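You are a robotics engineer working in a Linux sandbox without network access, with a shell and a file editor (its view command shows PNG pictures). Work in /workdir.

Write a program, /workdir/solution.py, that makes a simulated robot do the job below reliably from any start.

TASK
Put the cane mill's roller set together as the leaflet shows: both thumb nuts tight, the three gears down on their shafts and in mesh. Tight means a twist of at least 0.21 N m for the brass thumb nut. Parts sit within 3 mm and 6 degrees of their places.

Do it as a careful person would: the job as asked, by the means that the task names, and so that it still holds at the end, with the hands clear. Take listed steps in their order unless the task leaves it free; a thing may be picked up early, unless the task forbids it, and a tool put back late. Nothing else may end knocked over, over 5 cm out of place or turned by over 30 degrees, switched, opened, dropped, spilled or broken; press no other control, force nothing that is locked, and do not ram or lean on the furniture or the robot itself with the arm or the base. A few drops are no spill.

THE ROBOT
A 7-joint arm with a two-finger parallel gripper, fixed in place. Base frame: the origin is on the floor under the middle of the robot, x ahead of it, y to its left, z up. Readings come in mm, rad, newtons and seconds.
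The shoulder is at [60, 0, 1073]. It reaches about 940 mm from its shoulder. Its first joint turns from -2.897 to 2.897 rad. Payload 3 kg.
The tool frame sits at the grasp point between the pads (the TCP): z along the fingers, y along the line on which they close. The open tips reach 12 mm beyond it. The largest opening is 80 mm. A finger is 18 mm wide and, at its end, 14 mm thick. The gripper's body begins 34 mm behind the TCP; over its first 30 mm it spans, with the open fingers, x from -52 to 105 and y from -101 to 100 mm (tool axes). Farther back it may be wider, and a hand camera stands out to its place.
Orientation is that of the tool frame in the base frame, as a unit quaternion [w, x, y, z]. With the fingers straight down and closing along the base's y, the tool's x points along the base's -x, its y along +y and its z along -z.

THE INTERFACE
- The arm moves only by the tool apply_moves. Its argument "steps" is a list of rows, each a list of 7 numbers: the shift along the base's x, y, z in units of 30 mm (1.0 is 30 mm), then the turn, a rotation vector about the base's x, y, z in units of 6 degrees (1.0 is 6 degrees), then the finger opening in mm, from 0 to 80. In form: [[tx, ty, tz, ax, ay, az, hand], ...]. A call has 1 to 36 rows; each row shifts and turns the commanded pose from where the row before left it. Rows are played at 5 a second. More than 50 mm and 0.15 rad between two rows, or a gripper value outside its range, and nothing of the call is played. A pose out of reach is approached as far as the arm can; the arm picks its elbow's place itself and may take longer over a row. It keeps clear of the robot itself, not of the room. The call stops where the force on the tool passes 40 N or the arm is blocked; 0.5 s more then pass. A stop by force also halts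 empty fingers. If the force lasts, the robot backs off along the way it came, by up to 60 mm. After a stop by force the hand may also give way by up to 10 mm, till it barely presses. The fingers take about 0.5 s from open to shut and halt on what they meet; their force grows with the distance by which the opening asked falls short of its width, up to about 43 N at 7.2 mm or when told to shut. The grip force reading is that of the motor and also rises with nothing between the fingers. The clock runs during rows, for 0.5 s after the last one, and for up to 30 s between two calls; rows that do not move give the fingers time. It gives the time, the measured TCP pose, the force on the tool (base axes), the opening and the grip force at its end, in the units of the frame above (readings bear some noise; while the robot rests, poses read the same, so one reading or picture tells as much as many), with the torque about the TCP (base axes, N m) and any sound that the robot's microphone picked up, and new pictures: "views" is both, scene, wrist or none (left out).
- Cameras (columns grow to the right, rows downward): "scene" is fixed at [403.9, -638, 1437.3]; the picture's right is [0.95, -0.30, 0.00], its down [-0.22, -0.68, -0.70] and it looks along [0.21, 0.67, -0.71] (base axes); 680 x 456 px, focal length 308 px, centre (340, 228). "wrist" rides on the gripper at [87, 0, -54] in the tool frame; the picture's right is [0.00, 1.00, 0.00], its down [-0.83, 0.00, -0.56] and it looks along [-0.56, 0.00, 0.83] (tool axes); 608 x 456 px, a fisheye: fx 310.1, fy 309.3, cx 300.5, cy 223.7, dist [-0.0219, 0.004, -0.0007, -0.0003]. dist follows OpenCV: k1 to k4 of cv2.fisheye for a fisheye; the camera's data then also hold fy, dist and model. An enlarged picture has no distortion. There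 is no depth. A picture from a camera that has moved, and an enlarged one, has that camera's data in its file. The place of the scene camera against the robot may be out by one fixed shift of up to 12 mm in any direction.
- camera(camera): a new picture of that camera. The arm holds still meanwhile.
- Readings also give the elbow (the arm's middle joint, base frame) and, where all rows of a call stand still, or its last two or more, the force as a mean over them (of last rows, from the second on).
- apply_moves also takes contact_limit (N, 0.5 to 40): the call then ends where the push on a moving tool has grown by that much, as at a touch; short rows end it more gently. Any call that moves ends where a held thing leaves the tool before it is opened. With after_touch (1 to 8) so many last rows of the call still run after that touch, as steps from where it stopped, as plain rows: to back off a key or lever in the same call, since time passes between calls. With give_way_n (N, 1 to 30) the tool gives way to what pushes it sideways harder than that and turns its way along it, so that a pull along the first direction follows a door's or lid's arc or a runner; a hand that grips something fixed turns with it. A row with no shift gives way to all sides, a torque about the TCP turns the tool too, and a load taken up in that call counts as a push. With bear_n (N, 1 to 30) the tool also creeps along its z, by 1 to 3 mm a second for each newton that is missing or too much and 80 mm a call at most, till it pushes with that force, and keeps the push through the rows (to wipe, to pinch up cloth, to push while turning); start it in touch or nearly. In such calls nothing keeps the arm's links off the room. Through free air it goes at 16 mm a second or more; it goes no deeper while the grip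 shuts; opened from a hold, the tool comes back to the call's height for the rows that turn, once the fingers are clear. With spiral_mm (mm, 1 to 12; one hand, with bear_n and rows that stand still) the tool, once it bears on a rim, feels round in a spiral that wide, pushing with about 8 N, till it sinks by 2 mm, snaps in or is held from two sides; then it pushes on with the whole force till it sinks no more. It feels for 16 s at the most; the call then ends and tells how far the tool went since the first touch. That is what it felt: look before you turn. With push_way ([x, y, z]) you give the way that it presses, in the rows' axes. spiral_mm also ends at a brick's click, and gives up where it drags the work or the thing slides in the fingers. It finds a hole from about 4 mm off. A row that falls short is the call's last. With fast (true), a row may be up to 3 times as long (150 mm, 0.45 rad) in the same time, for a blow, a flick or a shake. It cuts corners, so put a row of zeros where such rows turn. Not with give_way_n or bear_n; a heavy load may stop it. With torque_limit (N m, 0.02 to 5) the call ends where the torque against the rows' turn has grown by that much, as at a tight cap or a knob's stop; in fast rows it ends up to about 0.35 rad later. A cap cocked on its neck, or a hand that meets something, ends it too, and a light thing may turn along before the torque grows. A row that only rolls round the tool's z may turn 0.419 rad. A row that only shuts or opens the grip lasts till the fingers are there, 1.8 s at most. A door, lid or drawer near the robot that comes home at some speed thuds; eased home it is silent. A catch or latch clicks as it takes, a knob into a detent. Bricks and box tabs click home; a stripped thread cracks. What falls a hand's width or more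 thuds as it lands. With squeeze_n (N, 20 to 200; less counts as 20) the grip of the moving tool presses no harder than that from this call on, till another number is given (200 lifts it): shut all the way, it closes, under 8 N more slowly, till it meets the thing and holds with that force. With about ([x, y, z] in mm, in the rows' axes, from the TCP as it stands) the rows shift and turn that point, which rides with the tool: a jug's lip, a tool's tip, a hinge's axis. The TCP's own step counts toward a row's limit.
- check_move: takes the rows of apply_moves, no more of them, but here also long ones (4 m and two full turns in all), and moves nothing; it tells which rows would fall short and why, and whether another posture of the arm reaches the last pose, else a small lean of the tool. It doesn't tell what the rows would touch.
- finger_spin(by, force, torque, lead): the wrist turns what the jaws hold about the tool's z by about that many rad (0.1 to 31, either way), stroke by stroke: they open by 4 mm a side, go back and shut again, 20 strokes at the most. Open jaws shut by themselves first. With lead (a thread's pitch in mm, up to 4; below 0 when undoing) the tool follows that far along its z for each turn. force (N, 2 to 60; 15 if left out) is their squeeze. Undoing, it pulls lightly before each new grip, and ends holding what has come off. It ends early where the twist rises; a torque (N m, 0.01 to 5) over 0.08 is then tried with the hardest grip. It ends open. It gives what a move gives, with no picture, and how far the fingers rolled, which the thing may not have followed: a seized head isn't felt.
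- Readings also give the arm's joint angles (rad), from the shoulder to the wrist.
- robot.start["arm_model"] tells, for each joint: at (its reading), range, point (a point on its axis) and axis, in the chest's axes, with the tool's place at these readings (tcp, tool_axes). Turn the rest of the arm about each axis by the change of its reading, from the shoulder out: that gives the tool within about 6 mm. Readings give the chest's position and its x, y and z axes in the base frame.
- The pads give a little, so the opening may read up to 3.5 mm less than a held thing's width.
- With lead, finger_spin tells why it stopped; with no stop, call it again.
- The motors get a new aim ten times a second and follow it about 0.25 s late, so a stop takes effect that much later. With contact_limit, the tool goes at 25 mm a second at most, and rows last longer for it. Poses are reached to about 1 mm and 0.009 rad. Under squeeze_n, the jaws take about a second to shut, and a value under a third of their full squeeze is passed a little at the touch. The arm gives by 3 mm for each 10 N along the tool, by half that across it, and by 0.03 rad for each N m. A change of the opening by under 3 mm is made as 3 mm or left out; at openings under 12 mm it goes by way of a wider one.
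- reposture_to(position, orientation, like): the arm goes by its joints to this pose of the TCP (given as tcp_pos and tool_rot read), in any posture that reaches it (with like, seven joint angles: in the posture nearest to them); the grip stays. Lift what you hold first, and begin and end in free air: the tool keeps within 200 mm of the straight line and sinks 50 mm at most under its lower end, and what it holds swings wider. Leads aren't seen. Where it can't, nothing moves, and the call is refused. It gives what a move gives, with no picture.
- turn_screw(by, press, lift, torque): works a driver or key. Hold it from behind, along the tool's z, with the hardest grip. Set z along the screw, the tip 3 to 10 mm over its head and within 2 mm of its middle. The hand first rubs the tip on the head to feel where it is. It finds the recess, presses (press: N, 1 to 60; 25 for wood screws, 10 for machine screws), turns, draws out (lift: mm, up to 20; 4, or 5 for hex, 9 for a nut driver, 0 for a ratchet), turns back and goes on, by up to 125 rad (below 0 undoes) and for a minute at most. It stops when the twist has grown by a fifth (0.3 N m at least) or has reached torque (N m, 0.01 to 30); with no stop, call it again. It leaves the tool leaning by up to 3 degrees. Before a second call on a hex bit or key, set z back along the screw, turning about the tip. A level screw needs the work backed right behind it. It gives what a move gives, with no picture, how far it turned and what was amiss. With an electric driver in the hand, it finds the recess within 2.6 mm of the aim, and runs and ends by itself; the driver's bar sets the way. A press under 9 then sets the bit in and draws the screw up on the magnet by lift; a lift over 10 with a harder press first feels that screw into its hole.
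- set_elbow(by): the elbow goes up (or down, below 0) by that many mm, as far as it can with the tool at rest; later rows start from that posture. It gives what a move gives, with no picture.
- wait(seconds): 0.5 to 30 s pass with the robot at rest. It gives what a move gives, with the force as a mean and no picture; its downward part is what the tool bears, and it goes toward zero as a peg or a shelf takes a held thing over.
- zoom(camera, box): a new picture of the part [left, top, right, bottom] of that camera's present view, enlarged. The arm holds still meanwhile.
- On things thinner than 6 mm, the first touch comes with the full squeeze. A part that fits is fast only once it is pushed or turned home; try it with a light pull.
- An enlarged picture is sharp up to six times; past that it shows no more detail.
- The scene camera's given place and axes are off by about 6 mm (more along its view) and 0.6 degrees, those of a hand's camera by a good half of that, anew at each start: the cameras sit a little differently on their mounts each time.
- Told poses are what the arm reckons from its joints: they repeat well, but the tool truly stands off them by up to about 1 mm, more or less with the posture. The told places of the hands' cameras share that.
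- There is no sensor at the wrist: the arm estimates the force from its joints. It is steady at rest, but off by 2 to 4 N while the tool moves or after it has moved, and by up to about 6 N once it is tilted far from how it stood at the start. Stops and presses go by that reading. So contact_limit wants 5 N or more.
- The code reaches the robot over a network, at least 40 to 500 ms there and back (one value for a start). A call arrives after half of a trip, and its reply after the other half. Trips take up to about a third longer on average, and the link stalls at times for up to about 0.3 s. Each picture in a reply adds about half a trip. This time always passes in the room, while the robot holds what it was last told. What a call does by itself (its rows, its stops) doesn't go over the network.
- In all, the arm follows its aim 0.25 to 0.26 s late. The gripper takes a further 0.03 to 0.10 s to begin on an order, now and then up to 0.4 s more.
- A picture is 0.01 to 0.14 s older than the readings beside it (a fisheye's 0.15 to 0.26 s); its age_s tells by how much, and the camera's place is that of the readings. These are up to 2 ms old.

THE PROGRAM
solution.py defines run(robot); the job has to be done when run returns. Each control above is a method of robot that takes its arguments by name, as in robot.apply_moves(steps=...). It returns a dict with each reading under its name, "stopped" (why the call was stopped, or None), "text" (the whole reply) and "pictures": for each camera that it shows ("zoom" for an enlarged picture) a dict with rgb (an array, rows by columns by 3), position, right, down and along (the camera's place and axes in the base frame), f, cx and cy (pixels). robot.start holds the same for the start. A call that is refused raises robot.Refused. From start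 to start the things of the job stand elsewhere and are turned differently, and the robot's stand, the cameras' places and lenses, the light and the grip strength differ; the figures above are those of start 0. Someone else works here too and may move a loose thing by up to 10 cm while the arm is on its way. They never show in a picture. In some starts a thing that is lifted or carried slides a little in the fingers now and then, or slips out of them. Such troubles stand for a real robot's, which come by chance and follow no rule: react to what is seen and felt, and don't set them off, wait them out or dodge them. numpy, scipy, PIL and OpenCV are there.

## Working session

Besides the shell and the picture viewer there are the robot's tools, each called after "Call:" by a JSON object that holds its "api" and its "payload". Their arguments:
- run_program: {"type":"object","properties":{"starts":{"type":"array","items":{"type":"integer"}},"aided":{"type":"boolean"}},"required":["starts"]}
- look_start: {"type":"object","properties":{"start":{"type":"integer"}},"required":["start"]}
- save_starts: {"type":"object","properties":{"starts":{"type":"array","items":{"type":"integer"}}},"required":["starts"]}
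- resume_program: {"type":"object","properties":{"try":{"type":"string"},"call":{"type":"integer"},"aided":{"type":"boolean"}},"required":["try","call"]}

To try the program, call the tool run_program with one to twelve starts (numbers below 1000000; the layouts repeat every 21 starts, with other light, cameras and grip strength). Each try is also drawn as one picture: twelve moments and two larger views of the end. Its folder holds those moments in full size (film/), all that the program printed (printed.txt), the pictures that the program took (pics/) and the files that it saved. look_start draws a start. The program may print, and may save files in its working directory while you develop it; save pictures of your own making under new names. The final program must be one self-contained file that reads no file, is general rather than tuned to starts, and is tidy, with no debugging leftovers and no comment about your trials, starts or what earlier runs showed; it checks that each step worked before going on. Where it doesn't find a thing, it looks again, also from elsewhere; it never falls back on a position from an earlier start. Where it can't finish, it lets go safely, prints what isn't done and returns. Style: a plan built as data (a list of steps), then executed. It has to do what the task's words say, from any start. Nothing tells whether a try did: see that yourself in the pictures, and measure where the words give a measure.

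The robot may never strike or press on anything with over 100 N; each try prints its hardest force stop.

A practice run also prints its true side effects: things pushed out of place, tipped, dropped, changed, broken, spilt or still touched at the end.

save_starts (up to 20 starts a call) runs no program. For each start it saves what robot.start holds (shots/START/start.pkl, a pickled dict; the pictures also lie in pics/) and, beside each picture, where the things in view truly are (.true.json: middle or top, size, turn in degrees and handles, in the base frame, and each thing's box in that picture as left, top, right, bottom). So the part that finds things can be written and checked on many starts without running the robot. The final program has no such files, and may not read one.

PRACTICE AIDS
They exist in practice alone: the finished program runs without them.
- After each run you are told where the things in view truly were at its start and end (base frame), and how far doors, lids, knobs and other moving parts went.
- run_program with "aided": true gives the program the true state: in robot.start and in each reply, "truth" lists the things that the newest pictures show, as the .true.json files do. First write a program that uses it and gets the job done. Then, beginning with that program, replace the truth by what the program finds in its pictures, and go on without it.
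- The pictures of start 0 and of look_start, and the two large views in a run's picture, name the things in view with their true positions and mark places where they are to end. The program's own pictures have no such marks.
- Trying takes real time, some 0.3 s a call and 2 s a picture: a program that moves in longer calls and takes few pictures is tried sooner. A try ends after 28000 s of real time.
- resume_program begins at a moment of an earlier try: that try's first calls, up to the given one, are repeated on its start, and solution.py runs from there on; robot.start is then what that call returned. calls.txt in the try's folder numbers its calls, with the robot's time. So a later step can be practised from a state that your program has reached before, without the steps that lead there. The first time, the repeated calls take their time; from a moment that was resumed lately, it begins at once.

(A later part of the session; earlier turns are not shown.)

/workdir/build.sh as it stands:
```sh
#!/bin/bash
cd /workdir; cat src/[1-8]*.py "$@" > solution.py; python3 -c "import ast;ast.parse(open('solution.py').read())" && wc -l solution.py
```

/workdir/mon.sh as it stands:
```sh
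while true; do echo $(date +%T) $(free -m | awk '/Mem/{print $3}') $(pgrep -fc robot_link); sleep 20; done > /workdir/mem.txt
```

```bash
cd /workdir && cat src/60_scene.py src/40_find.py x_dev.py x_log.py
```

```text
# ---------------------------------------------------------------- what stands on the table

SURVEY_BOX = (130, 0, 470, 340)
SURVEY_STEP = 20 * DEG
SURVEYS = (((440, 370, 20 * DEG), (690, 320, 18 * DEG)), ((400, 260, 13 * DEG), (600, 230, 11 * DEG), (770, 230, 9 * DEG)))
TRAVEL_HEIGHT = 165.0
TABLE_DROPS = (330, 300, 360, 270, 390)
STOCK = {LARGE_ROLLER: 1, SMALL_ROLLER: 2, PLATE: 1, NUT: 2, BUSH: 3, LARGE_GEAR: 1, SMALL_GEAR: 2}
SEARCHES = (((PLATE,), 0), (ROLLERS, 0), ((BUSH, NUT), 0), (GEARS, 0), (ROLLERS, 1))


class Part:
    def __init__(self, shape, where):
        self.shape, self.pose = shape, where

    @property
    def middle(self):
        return carry(self.pose, self.shape.middle)

    @property
    def lying(self):
        return tilt(self.pose) > 45 * DEG


class Scene:
    """Everything that the hand camera has shown, and the free space between."""

    def __init__(self, arm):
        self.arm = arm
        self.level = self.frame = self.leaflet = self.corner = None
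        self.wall = -np.inf
        self.trays, self.loose, self.fitted, self.phantoms, self.held = [], [], [], [], None

    def find_frame(self):
        """Looks along the table from above till the frame shows; gives the views taken round it."""
        arm, views = self.arm, {}
        first, height = arm.bearing(arm.tool[:3, 3]), arm.shoulder[2] + 40
        arm.reach(pose((*arm.tool[:2, 3], max(height, arm.tool[2, 3])), arm.tool[:3, :3]))

        def views_from(numbers):
            for number in numbers:
                if number not in views and abs(first + number * SURVEY_STEP) < 2:
                    arm.reach(arm.station(first + number * SURVEY_STEP, 420, height))
                    views[number] = arm.zoom(SURVEY_BOX)
            return [views[number] for number in numbers if number in views]

        for drop, middle in itertools.product(TABLE_DROPS, (0, -2, 2, -4, 4, -6, 6)):
            seen = views_from((middle - 1, middle, middle + 1))
            match = frame_in(seen, spots_near(arm.shoulder - drop * UP, 1000, 5))
            if match:
                self.frame, self.level = match.pose, match.pose[2, 3]
                middle = round((arm.bearing(match.pose[:3, 3]) - first) / SURVEY_STEP)
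                return views_from(range(middle + 2, middle - 3, -1))
        raise Trouble('the frame was not found')

    def calibrate(self):
        """Finds how the camera sits on the hand, from the fingertips and from views all round the frame."""
        arm, middle = self.arm, carry(self.frame, (0, 0, 50))
        bearing, near, of_fingers = arm.bearing(middle), [], []
        for twist, pitch, distance in ((0, -15, 330), (-85, 0, 270), (0, 20, 280), (85, 0, 270), (165, 0, 290)):
            tool = arm.drawn_in(viewpoint(middle, distance, bearing + twist * DEG, pitch * DEG))
            if self.room(tool, 40) > 25:
                self.travel(tool, opening=40)
                near.append(arm.look(middle, 120))
                if len(of_fingers) < 4:
                    of_fingers.append(arm.look(carry(arm.tool, (9, 0, 2)), 32))
                    of_fingers[-1].hand = []
        match = fit_mount(self.frame, near, of_fingers)
        if match.share > 0.6:
            self.frame, self.level = levelled(match.pose), match.pose[2, 3]
        return match

    def facing(self, half, step):
        """Turns of a thing whose y leads roughly away from the robot."""
        return [spun(self.arm.bearing(self.frame[:3, 3]) - np.pi / 2 + angle) for angle in span(half, step)]

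    def find_corner(self, views):
        """Finds the table's edges and the wall beside it."""
        starts = [shifted(turned, self.frame[:3, 3]) @ pose((-600, -250, 0)) for turned in self.facing(0.7, 2 * DEG)]
        guess, score = best_of(CORNER, views, starts, square_grid(260, 10), 10)
        if score > 0.3:
            self.corner = locate(CORNER, guess, views, 15, 0.04).pose
            floor = [shifted(self.corner, -self.level * UP) @ pose((x, 0, 0)) for x in range(0, -300, -5)]
            strip = np.outer(np.linspace(-300, -100, 9), EY)
            red = [painted(views, carry(where, strip), 'red') > 0.5 for where in floor]
            self.wall = -5.0 * np.argmax(red) + 15

    def find_leaflet(self, views):
        """Finds the leaflet; as long as it does not show, it is taken to stand right behind the frame."""
        square = self.facing(0, 1)[0] if self.corner is None else self.corner
        self.leaflet = pose(self.frame[:3, 3], square[:3, :3]) @ pose((0, 135, 0))
        spots = spots_near(carry(self.leaflet, (0, 70, 0)), 260, 8)
        for guess, score in hunt(LEAFLET, self.facing(0.7, 2 * DEG), views, spots, 8, 1):
            if score > 0.4:
                self.leaflet = locate(LEAFLET, guess, views, 10, 0.04).pose

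    def find_trays(self, views):
        self.trays, things = [], self.things()
        for shape, contents in zip(TRAYS, ((*ROLLERS, NUT), (*GEARS, BUSH, PLATE))):
            places = [part.middle for part in self.loose if part.shape in contents]
            spots = self.spots(np.mean(places, axis=0), 190, 6, ()) if places else np.zeros((0, 3))
            guesses = hunt(shape, self.facing(0.7, 2.5 * DEG), views, spots, 6, 4, things, eyes=2)
            matches = [locate(shape, guess, views_of(views, guess[:3, 3]), 8, 0.05, blockers=things) for guess, _ in guesses]
            best = max(matches, key=lambda match: match.share, default=None)
            if best and best.share > 0.45:
                self.trays.append((shape, best.pose))

    def spots(self, middle, reach, step, things):
        """Spots on the table round a place that are within reach and free of the things."""
        spots = spots_near(np.r_[middle[:2], self.level], reach, step)
        distance = np.linalg.norm((spots - self.arm.shoulder)[:, :2], axis=1)
        spots = spots[(distance > 280) & (distance < 1000)]
        if self.corner is not None:
            spots = spots[(carry(inverse(self.corner), spots)[:, :2] > 0).all(1)]
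        for shape, where in things:
            spots = spots[shape.gap(carry(inverse(where), spots + 10 * UP)) > 4]
        return spots

    def missing(self, shape):
        known = [part.shape for part in self.loose] + [other for other, _ in self.fitted + self.in_hand(np.eye(4))]
        return STOCK[shape] - known.count(shape)

    def take_stock(self, views, middle, reach):
        """Adds the parts that show round a place and are not known yet."""
        for kind, way in SEARCHES:
            if all(self.missing(shape) <= 0 for shape in kind):
                continue
            things, found = self.things(), []
            for shape in kind:
                rest = rests_of(shape)[way]
                if way == 0 or self.missing(shape) > 0:
                    spots = self.spots(middle, reach, rest.step, things)
                    found += sightings(shape, rest, views, spots, max(self.missing(shape), 0) + 3 + 6 * way, things)
            found = [(worth - 0.1 * sum(overlap((shape, where), phantom) for phantom in self.phantoms), shape, where)
                     for worth, shape, where in found]
            for worth, shape, where in sorted(found, key=lambda sighting: -sighting[0]):
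                alone = not any(overlap((shape, where), thing) for thing in self.things())
                if alone and worth > (0.4 if self.missing(shape) > 0 else 0.6):
                    self.loose.append(Part(shape, where))

    def survey(self, distance, height, step):
        """Views from a row of stations above the table."""
        arm, views = self.arm, []
        bearings = arm.bearing(self.frame[:3, 3]) + span(40 * DEG, step)
        for bearing in bearings[::-1 if arm.bearing(arm.aim[:3, 3]) > bearings.mean() else 1]:
            tool = arm.drawn_in(arm.station(bearing, distance, self.level + height))
            if self.room(tool, 80) > 25:
                self.travel(tool, opening=80)
                views.append(arm.zoom(SURVEY_BOX))
        return views

    def look_round(self, place, distance=300, half=190):
        """Views of a place from three sides."""
        arm, views = self.arm, []
        middle = np.r_[place[:2], self.level + 20]
        for twist in (0, -50 * DEG, 60 * DEG):
            tool = arm.drawn_in(viewpoint(middle, distance, arm.bearing(middle) + twist, 8 * DEG))
            while self.room(tool, 80) < 25 and arm.distance(tool[:3, 3]) > 400:
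                tool = arm.drawn_in(shifted(tool, 10 * UP), arm.distance(tool[:3, 3]) - 15)
            self.travel(tool, opening=None if self.held else 80)
            views.append(arm.look(middle, half))
        return views

    def search(self, shape, near=None):
        """Looks for a kind of part, first round a place and then all over the table, till one more is known."""
        known = self.missing(shape)
        if near is not None:
            self.take_stock(self.look_round(near), near, 200)
        for stations in SURVEYS:
            if self.missing(shape) < known:
                return
            self.take_stock([view for station in stations for view in self.survey(*station)], self.frame[:3, 3], 680)

    def landmark(self):
        """The index in the assembly of the part that shows best where the frame stands."""
        return max(k for k, (shape, _) in enumerate(self.assembly()) if shape in (FRAME, PLATE))

    def outlook(self, tool, mark):
        """How well both ends of the frame, and a marked spot over it, would show from a pose."""
        camera, (shape, where) = tool @ HAND_CAMERA, self.assembly()[self.landmark()]
        eye, shares = camera[:3, 3], []
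        in_the_way = self.in_hand(tool) + [(PALM, tool), (finger_shape(30.0), tool)]
        edges = shape.edges(where, eye)[0]
        ends = [edges[side * (edges - where[:3, 3]) @ where[:3, 0] > 60] for side in (-1, 1)]
        for points in [edges, *ends] + ([] if mark is None else [mark + square_grid(12, 6)]):
            shown = unit(points - eye) @ camera[:3, 2] > np.cos(33 * DEG)
            for other, there in in_the_way:
                shown &= ~other.hides(carry(inverse(there), points), carry(inverse(there), eye), 8.0)
            shares.append(shown.mean() + 0.05)
        return np.prod(shares) ** 1.5 / np.linalg.norm(where[:3, 3] - eye)

    def follow_frame(self, tool, mark=None):
        """Measures again where the frame stands, from a good outlook near a pose of the tool."""
        arm = self.arm
        low = min(carry(where, shape.cloud)[:, 2].min() for shape, where in self.in_hand(tool) + [(finger_shape(30.0), tool)])
        lifts = self.level + TRAVEL_HEIGHT - low + np.array([0, 35, 70])
        poses = [arm.drawn_in(shifted(tool, aside + lift * UP)) for aside in square_grid(140, 35) for lift in lifts]
        poses.sort(key=lambda where: -self.outlook(where, mark) / (1 + apart(where, tool) / 300))
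        self.travel(next((where for where in poses if self.room(where, 30) > 15), poses[0]))
        index = self.landmark()
        shape, where = self.assembly()[index]
        views = [arm.look(carry(where, shape.middle), 125)]
        for within, yaw in ((8, 0.04), (40, 0.2), (130, 0.6)):
            others = self.assembly()[:index] + self.assembly()[index + 1:] if within < 10 else []
            match = locate(shape, where, views, within, yaw, blockers=others + self.in_hand(arm.tool))
            if match.share > 0.48 and match.count > 40:
                moved = match.pose @ inverse(where) @ self.frame
                self.frame = flat(*moved[:2, 3], self.level, heading(moved[:3, 0]))
                return
        raise Trouble('the frame is not where it stood')

    # What is where

    def assembly(self):
        return [(FRAME, self.frame)] + [(shape, self.frame @ where) for shape, where in self.fitted]

    def things(self, but=None):
        loose = [(part.shape, part.pose) for part in self.loose if part is not but]
        return [(LEAFLET, self.leaflet)] + self.assembly() + loose

    def in_hand(self, tool):
        return [(self.held.shape, tool @ self.held.pose)] if self.held else []

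    def on_frame(self, part):
        return bool((np.abs(carry(inverse(self.frame), part.middle)[:2]) < (110, 62)).all())

    def support(self, place):
        """The height of the table or tray at a place."""
        in_tray = any(TRAY_BOTTOM.gap(carry(inverse(where), [(*place[:2], self.level)]))[0] < 2 for _, where in self.trays)
        return self.level + TRAY_FLOOR * in_tray

    def gaps(self, points, but=None):
        """The least distances of the points from the table, the wall and each known thing near them."""
        gaps = [points[:, 2].min() - self.level]
        if self.corner is not None:
            gaps.append(carry(inverse(self.corner), points)[:, 0].min() - self.wall)
        for shape, where in self.things(but) + self.trays + [(TRAY_BOTTOM, where) for _, where in self.trays]:
            near = points[np.linalg.norm(points - carry(where, shape.middle), axis=1) < shape.size + 50]
            if len(near):
                gaps.append(shape.gap(carry(inverse(where), near)).min())
        return np.array(gaps)

    def hand_gaps(self, tool, opening):
        """The gaps round the fingers, and round the hand less a margin."""
        return np.r_[self.gaps(carry(tool, finger_skin(round(opening)))), self.gaps(carry(tool, HAND_SKIN)) - 2]

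    def room(self, tool, opening):
        """How much room the hand and what it holds have in a pose."""
        load = [self.gaps(carry(where, shape.cloud)).min() for shape, where in self.in_hand(tool)]
        return min([self.hand_gaps(tool, opening).min(), *load])

    def unwind(self):
        """Where the arm's first joint has wandered off, brings the arm back to its plain posture high over the table."""
        arm = self.arm
        bearing = arm.bearing(arm.tool[:3, 3])
        if self.frame is not None and abs(arm.reply['joint angles'][0] - bearing) > 55 * DEG:
            arm.go(arm.drawn_in(pose((*arm.tool[:2, 3], self.level + 400), arm.tool[:3, :3])))
            arm.reposture(arm.station((bearing + arm.bearing(self.frame[:3, 3])) / 2, 470, self.level + 400))

    def travel(self, target, opening=None):
        """Goes to a pose: straight if it is near and the way is clear, else up, across and down."""
        arm = self.arm
        body = np.vstack([HAND_SKIN[::3], finger_skin(80)[::3], finger_skin(20)[::3],
                          *(carry(where, shape.cloud) for shape, where in self.in_hand(np.eye(4)))])

        def raised(tool):
            return shifted(tool, max(0, self.level + TRAVEL_HEIGHT - carry(tool, body)[:, 2].min()) * UP)

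        def margin(way):
            poses = [step for a, b in zip(way, way[1:]) for step in arm.between(a, b, 25, 0.2)]
            if max(map(arm.stretch, poses)) > max(ARM_LENGTH, arm.stretch(way[0]), arm.stretch(way[-1])) + 1:
                return -np.inf
            return min(self.gaps(carry(tool, body)).min() for tool in poses)

        ways = [[arm.aim, target]] if apart(arm.aim, target) < 90 and margin([arm.aim, target]) > 12 else []
        start, end = arm.drawn_in(raised(arm.aim)), arm.drawn_in(raised(target))
        for limit in (np.inf, 650, 560, 470):
            across = arm.between(arm.drawn_in(start, limit), arm.drawn_in(end, limit))
            ways.append([start, arm.drawn_in(start, limit), *map(raised, across), end])
        best = next((way for way in ways if way[0] is arm.aim or margin(way) > 15), None) or max(ways, key=margin)
        arm.reach(*best, target, opening=opening)


# ---------------------------------------------------------------- finding things on the table

def spots_with(colour, views, spots, height, within):
    """The spots near which the colour shows at that height in at least half of the views of them."""
    hits, count = np.zeros(len(spots)), np.zeros(len(spots))
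    points = spots + height * UP
    for view in views:
        shown = np.flatnonzero(view.shows(points))
        column, row = (part.astype(int) for part in view.spread(points[shown], square_grid(within, within)))
        hits[shown] += view.paint(colour)[row.clip(0, view.height - 1), column.clip(0, view.width - 1)].max(0)
        count[shown] += 1
    return spots[(hits > 0) & (2 * hits >= count)]


def views_of(views, point, count=3):
    """The views that show a point best."""
    column = point + np.outer((0, 40), UP)
    for border in (70, 30, 4):
        chosen = [view for view in views if view.shows(column, border=border).all()]
        if len(chosen) >= min(2, count):
            break
    return sorted(chosen, key=lambda view: -view.scale(point))[:count]


def hunt(shape, rests, views, spots, step, count, blockers=(), eyes=3):
    """The likeliest poses of a shape that lies in one of the `rests` on one of the spots."""
    scores, choices = np.full(len(spots), -1.0), np.zeros(len(spots), int)
    _, tiles = np.unique(np.floor(spots[:, :2] / (24 * step)), axis=0, return_inverse=True)
    for tile in np.unique(tiles):
        inside = np.flatnonzero(tiles.ravel() == tile)
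        middle = spots[inside].mean(0)
        seen = views_of(views, middle, eyes)
        if seen:
            table = scan(shape, seen, [shifted(rest, middle) for rest in rests], spots[inside] - middle, step, blockers)
            scores[inside], choices[inside] = table.max(0), table.argmax(0)
    found = []
    while len(found) < count and scores.size and scores.max() > 0:
        best = scores.argmax()
        found.append((shifted(rests[choices[best]], spots[best]), scores[best]))
        scores[np.linalg.norm(spots - spots[best], axis=1) < max(20, 4 * step)] = -1
    return found


def all_round(count, start=np.eye(4), period=2 * np.pi):
    return [spun(angle) @ start for angle in np.arange(count) * period / count]


def spots_near(middle, reach, step):
    grid = square_grid(reach, step)
    return grid[np.linalg.norm(grid, axis=1) <= reach] + middle


def frame_in(views, spots):
    guesses = hunt(FRAME, all_round(72), views, spots_with('green', views, spots, BASE_TOP, 20), 5, 3)
    matches = [locate(FRAME, guess @ turned, views_of(views, guess[:3, 3], 1), 25, 0.1, ANY_LEVEL, heights=(-12, 0, 12))
               for guess, _ in guesses for turned in (np.eye(4), spun(np.pi))]
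    return max((match for match in matches if match.share > 0.62 and match.count > 150),
               key=lambda match: match.share, default=None)


def fit_mount(frame, views, of_fingers):
    """Adjusts the camera's mount till the views agree on the frame and on the fingertips."""
    mount, points = views[0].mount, FRAME.points[::9]
    marks = [view.project(carry(locate(FRAME, frame, [view], 20, 0.05, ANY_LEVEL).pose, points)) for view in views]

    def misses(values):
        mount[:] = values[4:]
        placed = carry(flat(*values[:4]), points)
        return np.concatenate([(view.project(placed) - mark).ravel() / view.scale(values[:3])
                               for view, mark in zip(views, marks)] + [mount / (4, 4, 4, 0.006, 0.006, 0.006)])

    values = least_squares(misses, np.r_[frame[:3, 3], heading(frame[:3, 0]), mount], loss='soft_l1').x
    depths = span(7, 0.5)
    scores = sum(scan(view.fingers, [view], [view.tool], np.outer(depths, view.tool[:3, 2]), 0.8) for view in of_fingers)
    depth = depths[scores.argmax()]
    mount[:] = values[4:] - np.r_[depth * HAND_CAMERA[2, :3], 0, 0, 0]
    frame = shifted(flat(*values[:4]), depth * UP)
    for reach in (2.5, 1):
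        match = fit(FRAME, frame, views, ANY_LEVEL, reach, of_fingers=of_fingers)
        frame = match.pose
    return match


Rest = namedtuple('Rest', 'poses step colour freedom rock about_face', defaults=(UPRIGHT, 0, None))


def rests_of(shape):
    """The ways in which a part may rest on the table or in a tray."""
    if shape is PLATE:
        return [Rest(all_round(60, pose((0, 0, 12))), 8, 'green', (20, 20, 8, 0.08, 0.08, 0.5), 8 * DEG, spun(np.pi))]
    if shape in GEARS:
        return [Rest(all_round(4, pose((0, 0, 3)), 2 * np.pi / shape.teeth), 2.5, 'dark')]
    if shape in ROLLERS:
        lying = [turned for lean, rise in ((88, 6), (103, 6), (82, 17)) for turned in all_round(
            30, pose((0, 0, shape.radius + rise)) @ spun(lean * DEG, EY) @ pose(-shape.middle))]
        end_for_end = pose((0, 0, JOURNAL + BARREL_TOP)) @ spun(np.pi, EY)
        return [Rest([pose((0, 0, 2))], 3.5, None), Rest(lying, 4, None, FREE, 12 * DEG, end_for_end)]
    return [Rest([pose((0, 0, 3))], 2, 'brass')]


def merit(shape, match, views, blockers):
    """How well a fitted pose explains the pictures, from 0 to 1."""
    if match.count < min(40, 0.3 * len(shape.points)):
        return 0.0
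    steps = (1, 2.5) if shape.grain else (1,)
    scores = [scan(shape, views, [match.pose], np.zeros((1, 3)), step, blockers)[0, 0] for step in steps]
    return float(match.share + np.mean(scores)) / 2


def sightings(shape, rest, views, spots, count, blockers):
    """The fitted poses of a shape's likeliest places, each with its merit."""
    if rest.colour:
        spots = spots_with(rest.colour, views, spots, carry(rest.poses[0], shape.middle)[2], shape.size / 8)
    found = []
    for guess, _ in hunt(shape, rest.poses, views, spots, rest.step, count, blockers, 1 if rest.freedom is FREE else 3):
        seen = views_of(views, carry(guess, shape.middle))
        for start in [guess] + ([guess @ rest.about_face] if rest.rock else []):
            match = locate(shape, start, seen, rest.step * (3.5 if rest.rock else 2), 0.1 if shape is PLATE else np.pi,
                           rest.freedom, blockers, rock=rest.rock)
            found.append((merit(shape, match, seen, blockers), shape, match.pose))
    return found


def overlap(one, other):
    """Whether two (shape, pose) things would fill the same space."""
    return any((shape.gap(carry(inverse(where) @ there, inside.cloud)) < 1).mean() > 0.15
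               for (shape, where), (inside, there) in ((one, other), (other, one)))


# ---- dev only
import pickle
np.set_printoptions(precision=2, suppress=True, linewidth=170)
LOG = []
_run = run
_zoom = Arm.zoom
def _logged_zoom(self, box):
    v = _zoom(self, box)
    v.index = len(LOG)
    LOG.append(dict(jpg=cv2.imencode('.jpg', v.rgb, [1, 97])[1], f=v.focal, c=v.centre + .5, tool=v.tool, opening=self.opening, mount=self.mount.copy(), fits=[], clock=self.reply['clock']))
    return v
Arm.zoom = _logged_zoom
_fit = fit
def fit(shape, start, views, *a, **k):
    m = _fit(shape, start, views, *a, **k)
    for v in views:
        if hasattr(v, 'index'): LOG[v.index]['fits'].append((shape.name, m.pose, m.share, start))
    return m
def show(w): return '[%.2f %.2f %.2f] yaw %.1f tilt %.1f' % (*w[:3, 3], heading(w[:3, 0]) / DEG, tilt(w) / DEG)
def dump(): pickle.dump(LOG, open('log.pkl', 'wb'))
def run(robot):
    try: go(robot)
    finally: dump()
def resumed(robot):
    if 'arm_model' not in robot.start or 'wrist' not in robot.start.get('pictures',{}):
        r=robot.camera(camera='wrist'); d=dict(robot.start); d.update(r); d.setdefault('arm_model',dict(point=[0,[60,0,0]])); d.setdefault('chest position',[0,0,1073]); robot.start=d
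# ---- dev logging
import time, traceback, resource
_LINES = []
def say(*a):
    _LINES.append(' '.join(str(x) for x in a))
def dump():
    pickle.dump(LOG, open('log.pkl', 'wb')); open('log.txt', 'w').write('\n'.join(_LINES) + '\n')
def _wrap(cls, name, after=None):
    f = getattr(cls, name)
    def g(self, *a, **k):
        arm = self if isinstance(self, Arm) else self.arm
        try: r = f(self, *a, **k)
        except Trouble as e:
            
            if not hasattr(e, 'told'): say('t%d v%d' % (arm.reply['clock'], len(LOG) - 1), name, 'TROUBLE', e, _ms(2))
            e.told = 1; raise
        txt = after(self, r, *a, **k) if after else ''
        if txt is not None: say('t%d v%d' % (arm.reply['clock'], len(LOG) - 1), name, txt)
        return r
    setattr(cls, name, g)
def _st(arm): return '%s F%s op%.1f g%.0f %s' % (arm.tool[:3, 3], arm.force, arm.opening, arm.reply['finger_force'], arm.reply.get('sound') or '')
def _play(self, r, poses, **k):
    if r or k or self.reply.get('sound'): return '%s %s %s' % (k, _st(self) + (' M%s' % np.array(self.reply['moment']) if 'torque_limit' in k else ''), (r or '')[:90] if 'changed by as much' not in (r or '') else 'TOUCH')
_wrap(Arm, 'play', _play)
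_merit = merit
_M = []
def merit(shape, match, views, blockers):
    r = _merit(shape, match, views, blockers); _M.append('%.2f' % r); return r
def _ms(n):
    r = ','.join(_M[-n:]); del _M[:]; return 'm' + r
_wrap(Hand, 'sight', lambda s, r, p, v, w: '%s %s %s' % (p.shape.name, show(p.pose), _ms(1 if p.shape is PLATE else 2)))
_wrap(Hand, 'approach', lambda s, r, *a: 'lean%.0f tw%.0f d%.0f lasting %s op%.0f' % (lean_of(r[1]) / DEG, s.arm.attitude(r[1])[2] / DEG, s.arm.stretch(r[1]), s.grip.lasting, s.arm.hand))
_wrap(Hand, 'measure', lambda s, r, *a: '%s slant %.1f moved %.2f %s' % (s.scene.held.pose[:3, 3], np.arctan2(-s.scene.held.pose[0, 2], -s.scene.held.pose[2, 2]) / DEG, r, _ms(2)))
_wrap(Hand, 'lower', lambda s, r, g, h, *a, **k: 'to %.1f: %s' % (h, (s.arm.tool @ s.scene.held.pose - g)[:3, 3]))
def _roll(s, r, a, adv=0):
    if a > 1 and s.hand == 0: return '%s F%s M%s op%.1f g%.0f miss %.1f %s' % (s.tool[:3, 3], s.force, np.array(s.reply['moment']), s.opening, s.reply['finger_force'], s.miss(s.aim)[1] / DEG, s.reply.get('sound') or '')
_wrap(Hand, 'held_fast', lambda s, r: str(r))
_wrap(Arm, 'reposture', lambda s, r, t: str(s.reply['joint angles']) + str(s.miss(t)))
_wrap(Fitter, 'nut_on', lambda s, r, st: '%s %s' % (r - (s.scene.frame @ st.seat)[:3, 3], _ms(1)))
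_KNOWN = ('clock','tcp_pos','tool_rot','contact_force','mean force','moment','opening','finger_force','joint angles','elbow','chest position','chest axes','taken','stops so far',"joints allow a turn about the tool's z of")
_read = Arm.read
def _logged_read(self, r):
    extra = [l for l in r.get('text', '').split('\n') if any(w in l for w in ('sound', 'hear', 'thud', 'click', 'crack', 'short', 'microph'))]
    if extra: say('t%d' % r['clock'], 'EXTRA', [l[:140] for l in extra], [k for k in r if k not in _KNOWN])
    return _read(self, r)
Arm.read = _logged_read
_wrap(Arm, 'roll', _roll)
_wrap(Hand, 'resists', lambda s, r, *a: str(r))
_wrap(Hand, 'set_down'); _wrap(Hand, 'recover')
_wrap(Scene, 'follow_frame', lambda s, r, *a: '%s sh%.2f' % (show(s.frame), LOG[-1]['fits'][-1][2]))
_wrap(Scene, 'search', lambda s, r, sh, *a: '%s missing %d %s' % (sh.name, s.missing(sh), [show(p.pose) for p in s.loose if p.shape is sh]))
_wrap(Fitter, 'remeasure', lambda s, r, i, *a: '%s sh%.2f' % (show(s.scene.fitted[i][1]), LOG[-1]['fits'][-1][2]))
_wrap(Fitter, 'confirm', lambda s, r, st, g, p: '%s tilt %.1f %s' % ((p.pose - g)[:3, 3], tilt(p.pose) / DEG, _ms(1)))
def _state(f):
    sc = f.scene
    return dict(mount=f.arm.mount.copy(), level=sc.level, frame=sc.frame, leaflet=sc.leaflet, corner=sc.corner, wall=sc.wall, shoulder=f.arm.shoulder, trays=[(a.name, b) for a, b in sc.trays], loose=[(p.shape.name, p.pose) for p in sc.loose], fitted=[(a.name, b) for a, b in sc.fitted])
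_STATES = []
_CALLS = [0]
def _done(s, r, step):
    _STATES.append((step.name, _CALLS[0], _state(s))); pickle.dump(_STATES, open('states.pkl', 'wb'))
    dump(); return '===== %s done; call %d cpu %.0f rss %d dq %.0f' % (step.name, _CALLS[0], time.process_time(), resource.getrusage(0).ru_maxrss // 1024, (s.arm.reply['joint angles'][0] - s.arm.bearing(s.arm.tool[:3, 3])) / DEG) + (' missing %s' % {k.name: s.scene.missing(k) for k in STOCK if s.scene.missing(k)} if step.shape is None else '')
_wrap(Fitter, 'carry_out', _done)
def go(robot):
    for n in 'apply_moves zoom wait finger_spin camera reposture_to check_move set_elbow'.split():
        def counted(f):
            def g(*a, **k):
                _CALLS[0] += 1; return f(*a, **k)
            return g
        setattr(robot, n, counted(getattr(robot, n)))
    try: _run(robot)
    except Exception:
        say(traceback.format_exc()); raise
```

```bash
cd /workdir && ./build.sh x_dev.py x_log.py; pgrep -a mon.sh; free -m
```

```text
2013 solution.py
               total        used        free      shared  buff/cache   available
Mem:            3984         363        3474          13         381        3621
Swap:              0           0           0
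```

Call:
{"api": "run_program", "payload": {"starts": [66,67,69,70,73,74,76,78,81,82]}}

```text
start 66: the program ran to its end; ended at 1496 s after 897 calls; force stops 0; side effects: cm roller0 on the floor; picture: runs/035_start66/film.png
truly, at the start (base frame, mm): cane mill frame middle [494.0, 527.0, 800.0], turned 127.0 degrees; large mill roller middle [282.0, 440.0, 767.0], turned 43.0 degrees; brass bush middle [615.0, 375.0, 751.0], turned -166.0 degrees; large gear middle [563.0, 164.0, 755.0], turned -47.0 degrees; small mill roller middle [120.0, 864.0, 766.0], turned -142.0 degrees; brass bush middle [616.0, 213.0, 751.0], turned 43.0 degrees; small gear middle [503.0, 228.0, 755.0], turned -30.0 degrees; small mill roller middle [171.0, 668.0, 803.0], turned 60.0 degrees; brass bush middle [674.0, 151.0, 751.0], turned 43.0 degrees; small gear middle [607.0, 93.0, 755.0], turned -132.0 degrees; bearing plate middle [723.0, 265.0, 771.0], turned -114.0 degrees; brass thumb nut middle [272.0, 602.0, 753.0], turned -110.0 degrees; brass thumb nut middle [-4.0, 720.0, 749.0], turned 170.0 degrees; roller tray middle [188.0, 682.0, 748.0], turned -45.0 degrees
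truly, at the end (base frame, mm): cane mill frame middle [494.0, 527.0, 800.0], turned 127.0 degrees; brass bush middle [615.0, 375.0, 751.0], turned -166.0 degrees; large gear middle [563.0, 164.0, 755.0], turned -47.0 degrees; small mill roller middle [120.0, 864.0, 766.0], turned -142.0 degrees; brass bush middle [616.0, 213.0, 751.0], turned 43.0 degrees; small gear middle [503.0, 228.0, 755.0], turned -30.0 degrees; small mill roller middle [171.0, 668.0, 803.0], turned 60.0 degrees; brass bush middle [674.0, 151.0, 751.0], turned 43.0 degrees; small gear middle [607.0, 93.0, 755.0], turned -132.0 degrees; bearing plate middle [723.0, 265.0, 771.0], turned -114.0 degrees; brass thumb nut middle [272.0, 602.0, 753.0], turned -110.0 degrees; brass thumb nut middle [-4.0, 720.0, 749.0], turned 170.0 degrees
large roller: the arm was stopped: stopped in row 7: the held thing left the tool; the commanded pose is now the measured one
large roller: the arm was stopped: stopped in row 6: the held thing left the tool; the commanded pose is now the measured one
large roller: no large roller was found
large roller: no large roller was found
large roller: no large roller was found
large roller: no large roller was found
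large roller: no large roller was found
large roller: no large roller was found
Stopped: large roller did not work out
Not done: large roller, first small roller, second small roller, bearing plate, first thumb nut, second thumb nut, bush of the large roller, bush of the first small roller, bush of the second small roller, large gear, first small gear, second small gear

start 67: the program ran to its end; ended at 834 s after 562 calls; force stops 0; side effects: none; picture: runs/035_start67/film.png
truly, at the start (base frame, mm): cane mill frame middle [769.0, 150.0, 800.0], turned 69.0 degrees; large mill roller middle [560.0, 102.0, 799.0], turned 92.0 degrees; brass bush middle [630.0, -68.0, 751.0], turned 0.0 degrees; large gear middle [558.0, -153.0, 755.0], turned -90.0 degrees; small mill roller middle [768.0, 543.0, 803.0], turned -41.0 degrees; brass bush middle [635.0, -186.0, 751.0], turned 82.0 degrees; small gear middle [558.0, -65.0, 755.0], turned -73.0 degrees; small mill roller middle [573.0, 656.0, 761.0], turned 4.0 degrees; brass bush middle [630.0, -238.0, 751.0], turned 0.0 degrees; small gear middle [558.0, -241.0, 755.0], turned -56.0 degrees; bearing plate middle [779.0, -168.0, 770.0], turned -160.0 degrees; brass thumb nut middle [512.0, 529.0, 753.0], turned -2.0 degrees; brass thumb nut middle [717.0, 357.0, 753.0], turned -29.0 degrees; gear tray middle [660.0, -153.0, 748.0], turned -90.0 degrees
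truly, at the end (base frame, mm): cane mill frame middle [768.0, 149.0, 800.0], turned 68.0 degrees; large mill roller middle [751.0, 156.0, 822.0], turned 88.0 degrees; brass bush middle [770.0, 110.0, 856.0], turned 59.0 degrees; large gear middle [750.0, 157.0, 875.0], turned -92.0 degrees; small mill roller middle [796.0, 176.0, 822.0], turned 18.0 degrees; small gear middle [770.0, 109.0, 875.0], turned -47.0 degrees; small mill roller middle [770.0, 109.0, 822.0], turned -54.0 degrees; brass bush middle [796.0, 177.0, 856.0], turned 69.0 degrees; small gear middle [796.0, 177.0, 875.0], turned 15.0 degrees; bearing plate middle [770.0, 148.0, 863.0], turned 68.0 degrees; brass thumb nut middle [735.0, 65.0, 863.0], turned 137.0 degrees; brass thumb nut middle [802.0, 233.0, 863.0], turned 87.0 degrees; gear tray middle [660.0, -153.0, 748.0], turned -90.0 degrees
The roller set is assembled.

start 69: the program ran to its end; ended at 821 s after 493 calls; force stops 2, the hardest at 40 N; side effects: none; picture: runs/035_start69/film.png
truly, at the start (base frame, mm): cane mill frame middle [405.0, 544.0, 800.0], turned 147.0 degrees; large mill roller middle [89.0, 507.0, 803.0], turned 145.0 degrees; brass bush middle [654.0, 139.0, 747.0], turned -128.0 degrees; large gear middle [469.0, 186.0, 755.0], turned -45.0 degrees; small mill roller middle [136.0, 831.0, 803.0], turned 122.0 degrees; brass bush middle [520.0, 237.0, 751.0], turned 45.0 degrees; small gear middle [407.0, 248.0, 755.0], turned -28.0 degrees; small mill roller middle [93.0, 671.0, 803.0], turned -64.0 degrees; brass bush middle [570.0, 199.0, 751.0], turned -84.0 degrees; small gear middle [531.0, 124.0, 755.0], turned -11.0 degrees; bearing plate middle [593.0, 333.0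, 771.0], turned -63.0 degrees; brass thumb nut middle [195.0, 683.0, 753.0], turned -1.0 degrees; brass thumb nut middle [-13.0, 619.0, 753.0], turned 138.0 degrees; gear tray middle [541.0, 258.0, 748.0], turned -45.0 degrees; roller tray middle [123.0, 665.0, 748.0], turned -45.0 degrees
truly, at the end (base frame, mm): cane mill frame middle [404.0, 543.0, 800.0], turned 146.0 degrees; large mill roller middle [394.0, 527.0, 822.0], turned 116.0 degrees; brass bush middle [394.0, 528.0, 856.0], turned -23.0 degrees; large gear middle [469.0, 186.0, 755.0], turned -45.0 degrees; small mill roller middle [444.0, 537.0, 822.0], turned 86.0 degrees; brass bush middle [384.0, 577.0, 860.0], turned 74.0 degrees; small gear middle [407.0, 248.0, 755.0], turned -28.0 degrees; small mill roller middle [384.0, 577.0, 822.0], turned -98.0 degrees; brass bush middle [570.0, 199.0, 751.0], turned -84.0 degrees; small gear middle [531.0, 124.0, 755.0], turned -11.0 degrees; bearing plate middle [406.0, 546.0, 863.0], turned 146.0 degrees; brass thumb nut middle [330.0, 594.0, 863.0], turned 48.0 degrees; brass thumb nut middle [480.0, 494.0, 863.0], turned -82.0 degrees; gear tray middle [541.0, 258.0, 748.0], turned -45.0 degrees
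bush of the first small roller: the bush is not down on its seat
bush of the first small roller: the bush is not down on its seat
bush of the first small roller: the bush is not down on its seat
bush of the first small roller: the bush is not down on its seat
bush of the first small roller: the bush is not down on its seat
bush of the first small roller: the bush is not down on its seat
bush of the first small roller: the bush is not down on its seat
bush of the first small roller: the bush is not down on its seat
Stopped: bush of the first small roller did not work out
Not done: bush of the first small roller, bush of the second small roller, large gear, first small gear, second small gear

start 70: the program ran to its end; ended at 864 s after 511 calls; force stops 0; side effects: none; picture: runs/035_start70/film.png
truly, at the start (base frame, mm): cane mill frame middle [477.0, -478.0, 800.0], turned -171.0 degrees; large mill roller middle [388.0, -329.0, 799.0], turned -117.0 degrees; brass bush middle [240.0, -551.0, 751.0], turned -38.0 degrees; large gear middle [131.0, -573.0, 755.0], turned -128.0 degrees; small mill roller middle [759.0, -106.0, 799.0], turned 63.0 degrees; brass bush middle [187.0, -617.0, 751.0], turned -38.0 degrees; small gear middle [185.0, -504.0, 755.0], turned -111.0 degrees; small mill roller middle [607.0, -125.0, 803.0], turned -172.0 degrees; brass bush middle [135.0, -684.0, 751.0], turned -38.0 degrees; small gear middle [76.0, -642.0, 755.0], turned -94.0 degrees; bearing plate middle [298.0, -672.0, 771.0], turned 76.0 degrees; brass thumb nut middle [817.0, -169.0, 749.0], turned -103.0 degrees; brass thumb nut middle [703.0, -53.0, 749.0], turned 3.0 degrees; gear tray middle [211.0, -636.0, 748.0], turned -128.0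 degrees
truly, at the end (base frame, mm): cane mill frame middle [477.0, -478.0, 800.0], turned -171.0 degrees; large mill roller middle [479.0, -497.0, 822.0], turned -127.0 degrees; large gear middle [479.0, -497.0, 875.0], turned -131.0 degrees; small mill roller middle [438.0, -467.0, 822.0], turned 18.0 degrees; brass bush middle [439.0, -467.0, 856.0], turned 29.0 degrees; small gear middle [509.0, -455.0, 875.0], turned -76.0 degrees; small mill roller middle [509.0, -455.0, 822.0], turned -173.0 degrees; brass bush middle [509.0, -456.0, 856.0], turned 21.0 degrees; small gear middle [438.0, -467.0, 875.0], turned 17.0 degrees; bearing plate middle [476.0, -475.0, 863.0], turned -172.0 degrees; brass thumb nut middle [566.0, -463.0, 863.0], turned -7.0 degrees; brass thumb nut middle [388.0, -490.0, 863.0], turned 60.0 degrees; roller tray middle [644.0, -237.0, 748.0], turned -138.0 degrees
The roller set is assembled.

start 73: the program ran to its end; ended at 784 s after 518 calls; force stops 0; side effects: none; picture: runs/035_start73/film.png
truly, at the start (base frame, mm): cane mill frame middle [355.0, 522.0, 800.0], turned 180.0 degrees; large mill roller middle [114.0, 535.0, 803.0], turned 43.0 degrees; brass bush middle [478.0, 310.0, 751.0], turned 40.0 degrees; large gear middle [478.0, 198.0, 755.0], turned -50.0 degrees; small mill roller middle [155.0, 729.0, 803.0], turned -122.0 degrees; brass bush middle [533.0, 245.0, 751.0], turned 40.0 degrees; small gear middle [421.0, 265.0, 755.0], turned -33.0 degrees; small mill roller middle [86.0, 792.0, 803.0], turned 85.0 degrees; brass bush middle [602.0, 155.0, 751.0], turned 53.0 degrees; small gear middle [536.0, 131.0, 755.0], turned -16.0 degrees; bearing plate middle [670.0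, 222.0, 770.0], turned 94.0 degrees; brass thumb nut middle [193.0, 623.0, 753.0], turned 156.0 degrees; gear tray middle [556.0, 265.0, 748.0], turned -50.0 degrees
truly, at the end (base frame, mm): cane mill frame middle [355.0, 522.0, 800.0], turned 179.0 degrees; large mill roller middle [355.0, 504.0, 822.0], turned 20.0 degrees; brass bush middle [392.0, 538.0, 860.0], turned 51.0 degrees; large gear middle [478.0, 198.0, 755.0], turned -50.0 degrees; small mill roller middle [320.0, 539.0, 822.0], turned -140.0 degrees; brass bush middle [355.0, 504.0, 856.0], turned 68.0 degrees; small gear middle [421.0, 265.0, 755.0], turned -33.0 degrees; small mill roller middle [391.0, 538.0, 822.0], turned 68.0 degrees; brass bush middle [320.0, 539.0, 856.0], turned 170.0 degrees; small gear middle [536.0, 131.0, 755.0], turned -16.0 degrees; bearing plate middle [355.0, 526.0, 863.0], turned 180.0 degrees; brass thumb nut middle [265.0, 524.0, 863.0], turned -118.0 degrees; brass thumb nut middle [445.0, 522.0, 863.0], turned -173.0 degrees; gear tray middle [556.0, 265.0, 748.0], turned -50.0 degrees
bush of the second small roller: the bush is not down on its seat
bush of the second small roller: the bush is not down on its seat
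bush of the second small roller: the bush is not down on its seat
bush of the second small roller: the bush is not down on its seat
bush of the second small roller: the bush is not down on its seat
bush of the second small roller: the bush is not down on its seat
bush of the second small roller: the bush is not down on its seat
bush of the second small roller: the bush is not down on its seat
Stopped: bush of the second small roller did not work out
Not done: bush of the second small roller, large gear, first small gear, second small gear

start 74: the program ran to its end; ended at 943 s after 535 calls; force stops 1, the hardest at 40 N; side effects: none; picture: runs/035_start74/film.png
truly, at the start (base frame, mm): cane mill frame middle [615.0, -52.0, 800.0], turned -179.0 degrees; large mill roller middle [497.0, 60.0, 799.0], turned -180.0 degrees; brass bush middle [630.0, -233.0, 751.0], turned -4.0 degrees; large gear middle [552.0, -313.0, 755.0], turned -94.0 degrees; small mill roller middle [489.0, 398.0, 803.0], turned -52.0 degrees; brass bush middle [624.0, -318.0, 751.0], turned -4.0 degrees; small gear middle [558.0, -225.0, 755.0], turned -77.0 degrees; small mill roller middle [665.0, 323.0, 803.0], turned -132.0 degrees; brass bush middle [601.0, -395.0, 751.0], turned -130.0 degrees; small gear middle [523.0, -423.0, 755.0], turned -122.0 degrees; bearing plate middle [695.0, -412.0, 770.0], turned 85.0 degrees; brass thumb nut middle [542.0, 464.0, 749.0], turned 142.0 degrees; brass thumb nut middle [570.0, 378.0, 753.0], turned -146.0 degrees; roller tray middle [615.0, 300.0, 748.0], turned -90.0 degrees
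truly, at the end (base frame, mm): cane mill frame middle [614.0, -52.0, 800.0], turned -179.0 degrees; large mill roller middle [614.0, -71.0, 822.0], turned 160.0 degrees; brass bush middle [649.0, -35.0, 856.0], turned -2.0 degrees; large gear middle [614.0, -71.0, 875.0], turned -104.0 degrees; small mill roller middle [577.0, -36.0, 822.0], turned -98.0 degrees; small gear middle [578.0, -36.0, 875.0], turned -9.0 degrees; small mill roller middle [649.0, -35.0, 822.0], turned -160.0 degrees; small gear middle [649.0, -35.0, 875.0], turned -71.0 degrees; bearing plate middle [613.0, -49.0, 863.0], turned -179.0 degrees; brass thumb nut middle [524.0, -52.0, 863.0], turned -158.0 degrees; brass thumb nut middle [704.0, -50.0, 863.0], turned -57.0 degrees
first small roller: the small roller nearly slid out of the fingers
second small gear: the small gear was not where it had been
The roller set is assembled.

start 76: the program ran to its end; ended at 934 s after 548 calls; force stops 0; side effects: none; picture: runs/035_start76/film.png
truly, at the start (base frame, mm): cane mill frame middle [532.0, 467.0, 800.0], turned 74.0 degrees; large mill roller middle [290.0, 468.0, 803.0], turned 161.0 degrees; brass bush middle [651.0, 265.0, 751.0], turned 37.0 degrees; large gear middle [645.0, 153.0, 755.0], turned -53.0 degrees; small mill roller middle [319.0, 591.0, 778.0], turned 137.0 degrees; brass bush middle [703.0, 197.0, 751.0], turned 37.0 degrees; small gear middle [592.0, 223.0, 755.0], turned -36.0 degrees; small mill roller middle [248.0, 783.0, 803.0], turned 19.0 degrees; brass bush middle [754.0, 129.0, 751.0], turned 37.0 degrees; small gear middle [710.0, 86.0, 755.0], turned 106.0 degrees; bearing plate middle [813.0, 197.0, 771.0], turned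 -57.0 degrees; brass thumb nut middle [165.0, 749.0, 749.0], turned -74.0 degrees; brass thumb nut middle [322.0, 681.0, 753.0], turned 146.0 degrees
truly, at the end (base frame, mm): cane mill frame middle [533.0, 466.0, 800.0], turned 73.0 degrees; large mill roller middle [515.0, 471.0, 822.0], turned 141.0 degrees; large gear middle [514.0, 471.0, 875.0], turned -42.0 degrees; small gear middle [560.0, 495.0, 875.0], turned -46.0 degrees; small mill roller middle [538.0, 426.0, 822.0], turned -14.0 degrees; brass bush middle [538.0, 426.0, 856.0], turned 70.0 degrees; small gear middle [539.0, 426.0, 875.0], turned 76.0 degrees; bearing plate middle [535.0, 464.0, 863.0], turned 73.0 degrees; brass thumb nut middle [560.0, 551.0, 863.0], turned -12.0 degrees; brass thumb nut middle [508.0, 379.0, 863.0], turned -117.0 degrees
The roller set is assembled.

start 78: the program ran to its end; ended at 879 s after 622 calls; force stops 0; side effects: none; picture: runs/035_start78/film.png
truly, at the start (base frame, mm): cane mill frame middle [491.0, 499.0, 800.0], turned -61.0 degrees; large mill roller middle [351.0, 451.0, 767.0], turned 48.0 degrees; brass bush middle [602.0, 278.0, 751.0], turned 46.0 degrees; large gear middle [613.0, 167.0, 755.0], turned -44.0 degrees; small mill roller middle [212.0, 796.0, 765.0], turned 125.0 degrees; brass bush middle [656.0, 244.0, 751.0], turned -20.0 degrees; small gear middle [548.0, 218.0, 755.0], turned 109.0 degrees; small mill roller middle [305.0, 817.0, 765.0], turned 23.0 degrees; brass bush middle [725.0, 160.0, 751.0], turned 46.0 degrees; small gear middle [677.0, 106.0, 755.0], turned -10.0 degrees; bearing plate middle [786.0, 195.0, 770.0], turned -63.0 degrees; brass thumb nut middle [148.0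, 749.0, 753.0], turned -91.0 degrees; brass thumb nut middle [275.0, 715.0, 753.0], turned -168.0 degrees; gear tray middle [684.0, 240.0, 748.0], turned -44.0 degrees
truly, at the end (base frame, mm): cane mill frame middle [490.0, 499.0, 800.0], turned -61.0 degrees; large mill roller middle [506.0, 508.0, 822.0], turned -78.0 degrees; large gear middle [507.0, 508.0, 875.0], turned 11.0 degrees; small mill roller middle [492.0, 459.0, 822.0], turned 106.0 degrees; brass bush middle [492.0, 459.0, 856.0], turned 52.0 degrees; small gear middle [457.0, 522.0, 875.0], turned 111.0 degrees; small mill roller middle [457.0, 522.0, 822.0], turned 28.0 degrees; brass bush middle [457.0, 522.0, 856.0], turned 135.0 degrees; small gear middle [492.0, 459.0, 875.0], turned 23.0 degrees; bearing plate middle [488.0, 497.0, 863.0], turned -61.0 degrees; brass thumb nut middle [446.0, 577.0, 863.0], turned -22.0 degrees; brass thumb nut middle [533.0, 420.0, 863.0], turned -67.0 degrees
bush of the first small roller: the bush is not down on its seat
first small gear: the arm was stopped: stopped in row 3: the held thing left the tool; the commanded pose is now the measured one
The roller set is assembled.

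start 81: the program ran to its end; ended at 1543 s after 1082 calls; force stops 0; side effects: none; picture: runs/035_start81/film.png
truly, at the start (base frame, mm): cane mill frame middle [427.0, 561.0, 800.0], turned 49.0 degrees; large mill roller middle [187.0, 642.0, 803.0], turned -160.0 degrees; brass bush middle [566.0, 420.0, 751.0], turned 7.0 degrees; large gear middle [546.0, 225.0, 755.0], turned -44.0 degrees; small mill roller middle [88.0, 714.0, 803.0], turned -172.0 degrees; brass bush middle [595.0, 277.0, 751.0], turned 46.0 degrees; small gear middle [482.0, 285.0, 755.0], turned -27.0 degrees; small mill roller middle [282.0, 826.0, 803.0], turned -127.0 degrees; brass bush middle [672.0, 218.0, 751.0], turned -149.0 degrees; small gear middle [612.0, 150.0, 755.0], turned 163.0 degrees; bearing plate middle [743.0, 343.0, 771.0], turned -35.0 degrees; brass thumb nut middle [92.0, 806.0, 753.0], turned 131.0 degrees; brass thumb nut middle [162.0, 786.0, 753.0], turned -129.0 degrees; gear tray middle [616.0, 298.0, 748.0], turned -44.0 degrees
truly, at the end (base frame, mm): cane mill frame middle [427.0, 561.0, 800.0], turned 48.0 degrees; large mill roller middle [413.0, 573.0, 822.0], turned 178.0 degrees; brass bush middle [531.0, 560.0, 747.0], turned -18.0 degrees; large gear middle [564.0, 258.0, 755.0], turned -54.0 degrees; small mill roller middle [463.0, 577.0, 822.0], turned 147.0 degrees; brass bush middle [414.0, 574.0, 856.0], turned 65.0 degrees; small gear middle [497.0, 309.0, 755.0], turned -30.0 degrees; small mill roller middle [417.0, 523.0, 822.0], turned -142.0 degrees; brass bush middle [463.0, 576.0, 856.0], turned -96.0 degrees; small gear middle [629.0, 177.0, 755.0], turned 156.0 degrees; bearing plate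 middle [429.0, 559.0, 863.0], turned 49.0 degrees; brass thumb nut middle [368.0, 493.0, 863.0], turned -160.0 degrees; brass thumb nut middle [488.0, 628.0, 863.0], turned -23.0 degrees
bush of the second small roller: the bush left the fingers
bush of the second small roller: the bush was not where it had been
bush of the second small roller: the bush was not where it had been
bush of the second small roller: the bush was not where it had been
bush of the second small roller: no bush was found
bush of the second small roller: no bush was found
bush of the second small roller: no bush was found
bush of the second small roller: no bush was found
Stopped: bush of the second small roller did not work out
Not done: bush of the second small roller, large gear, first small gear, second small gear

start 82: the program ran to its end; ended at 987 s after 590 calls; force stops 1, the hardest at 40 N; side effects: none; picture: runs/035_start82/film.png
truly, at the start (base frame, mm): cane mill frame middle [725.0, 96.0, 800.0], turned -102.0 degrees; large mill roller middle [587.0, 159.0, 799.0], turned 46.0 degrees; brass bush middle [661.0, -139.0, 751.0], turned -52.0 degrees; large gear middle [574.0, -251.0, 755.0], turned -74.0 degrees; small mill roller middle [731.0, 513.0, 803.0], turned -125.0 degrees; brass bush middle [644.0, -231.0, 751.0], turned 16.0 degrees; small gear middle [747.0, -103.0, 755.0], turned -150.0 degrees; small mill roller middle [579.0, 415.0, 803.0], turned -60.0 degrees; brass bush middle [667.0, -313.0, 751.0], turned 16.0 degrees; small gear middle [598.0, -336.0, 755.0], turned -40.0 degrees; bearing plate middle [764.0, -296.0, 770.0], turned -66.0 degrees; brass thumb nut middle [776.0, 372.0, 753.0], turned -34.0 degrees; brass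 thumb nut middle [601.0, 562.0, 749.0], turned 96.0 degrees; roller tray middle [665.0, 400.0, 748.0], turned -90.0 degrees
truly, at the end (base frame, mm): cane mill frame middle [724.0, 96.0, 800.0], turned -102.0 degrees; large mill roller middle [743.0, 91.0, 822.0], turned 37.0 degrees; brass bush middle [661.0, -139.0, 751.0], turned -52.0 degrees; large gear middle [574.0, -251.0, 755.0], turned -74.0 degrees; small mill roller middle [700.0, 65.0, 822.0], turned -149.0 degrees; brass bush middle [743.0, 91.0, 856.0], turned 13.0 degrees; small gear middle [747.0, -103.0, 755.0], turned -150.0 degrees; small mill roller middle [715.0, 134.0, 822.0], turned -166.0 degrees; brass bush middle [700.0, 65.0, 860.0], turned 107.0 degrees; small gear middle [598.0, -336.0, 755.0], turned -40.0 degrees; bearing plate middle [722.0, 96.0, 863.0], turned -103.0 degrees; brass thumb nut middle [743.0, 184.0, 863.0], turned 96.0 degrees; brass thumb nut middle [704.0, 8.0, 863.0], turned 162.0 degrees
first small roller: the arm was stopped: stopped in row 4: the held thing left the tool; the commanded pose is now the measured one
bush of the first small roller: the bush is not down on its seat
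bush of the first small roller: the bush is not down on its seat
bush of the first small roller: the bush is not down on its seat
bush of the first small roller: the bush is not down on its seat
bush of the first small roller: the bush is not down on its seat
bush of the first small roller: the bush is not down on its seat
bush of the first small roller: the bush is not down on its seat
bush of the first small roller: the bush is not down on its seat
Stopped: bush of the first small roller did not work out
Not done: bush of the first small roller, bush of the second small roller, large gear, first small gear, second small gear
```

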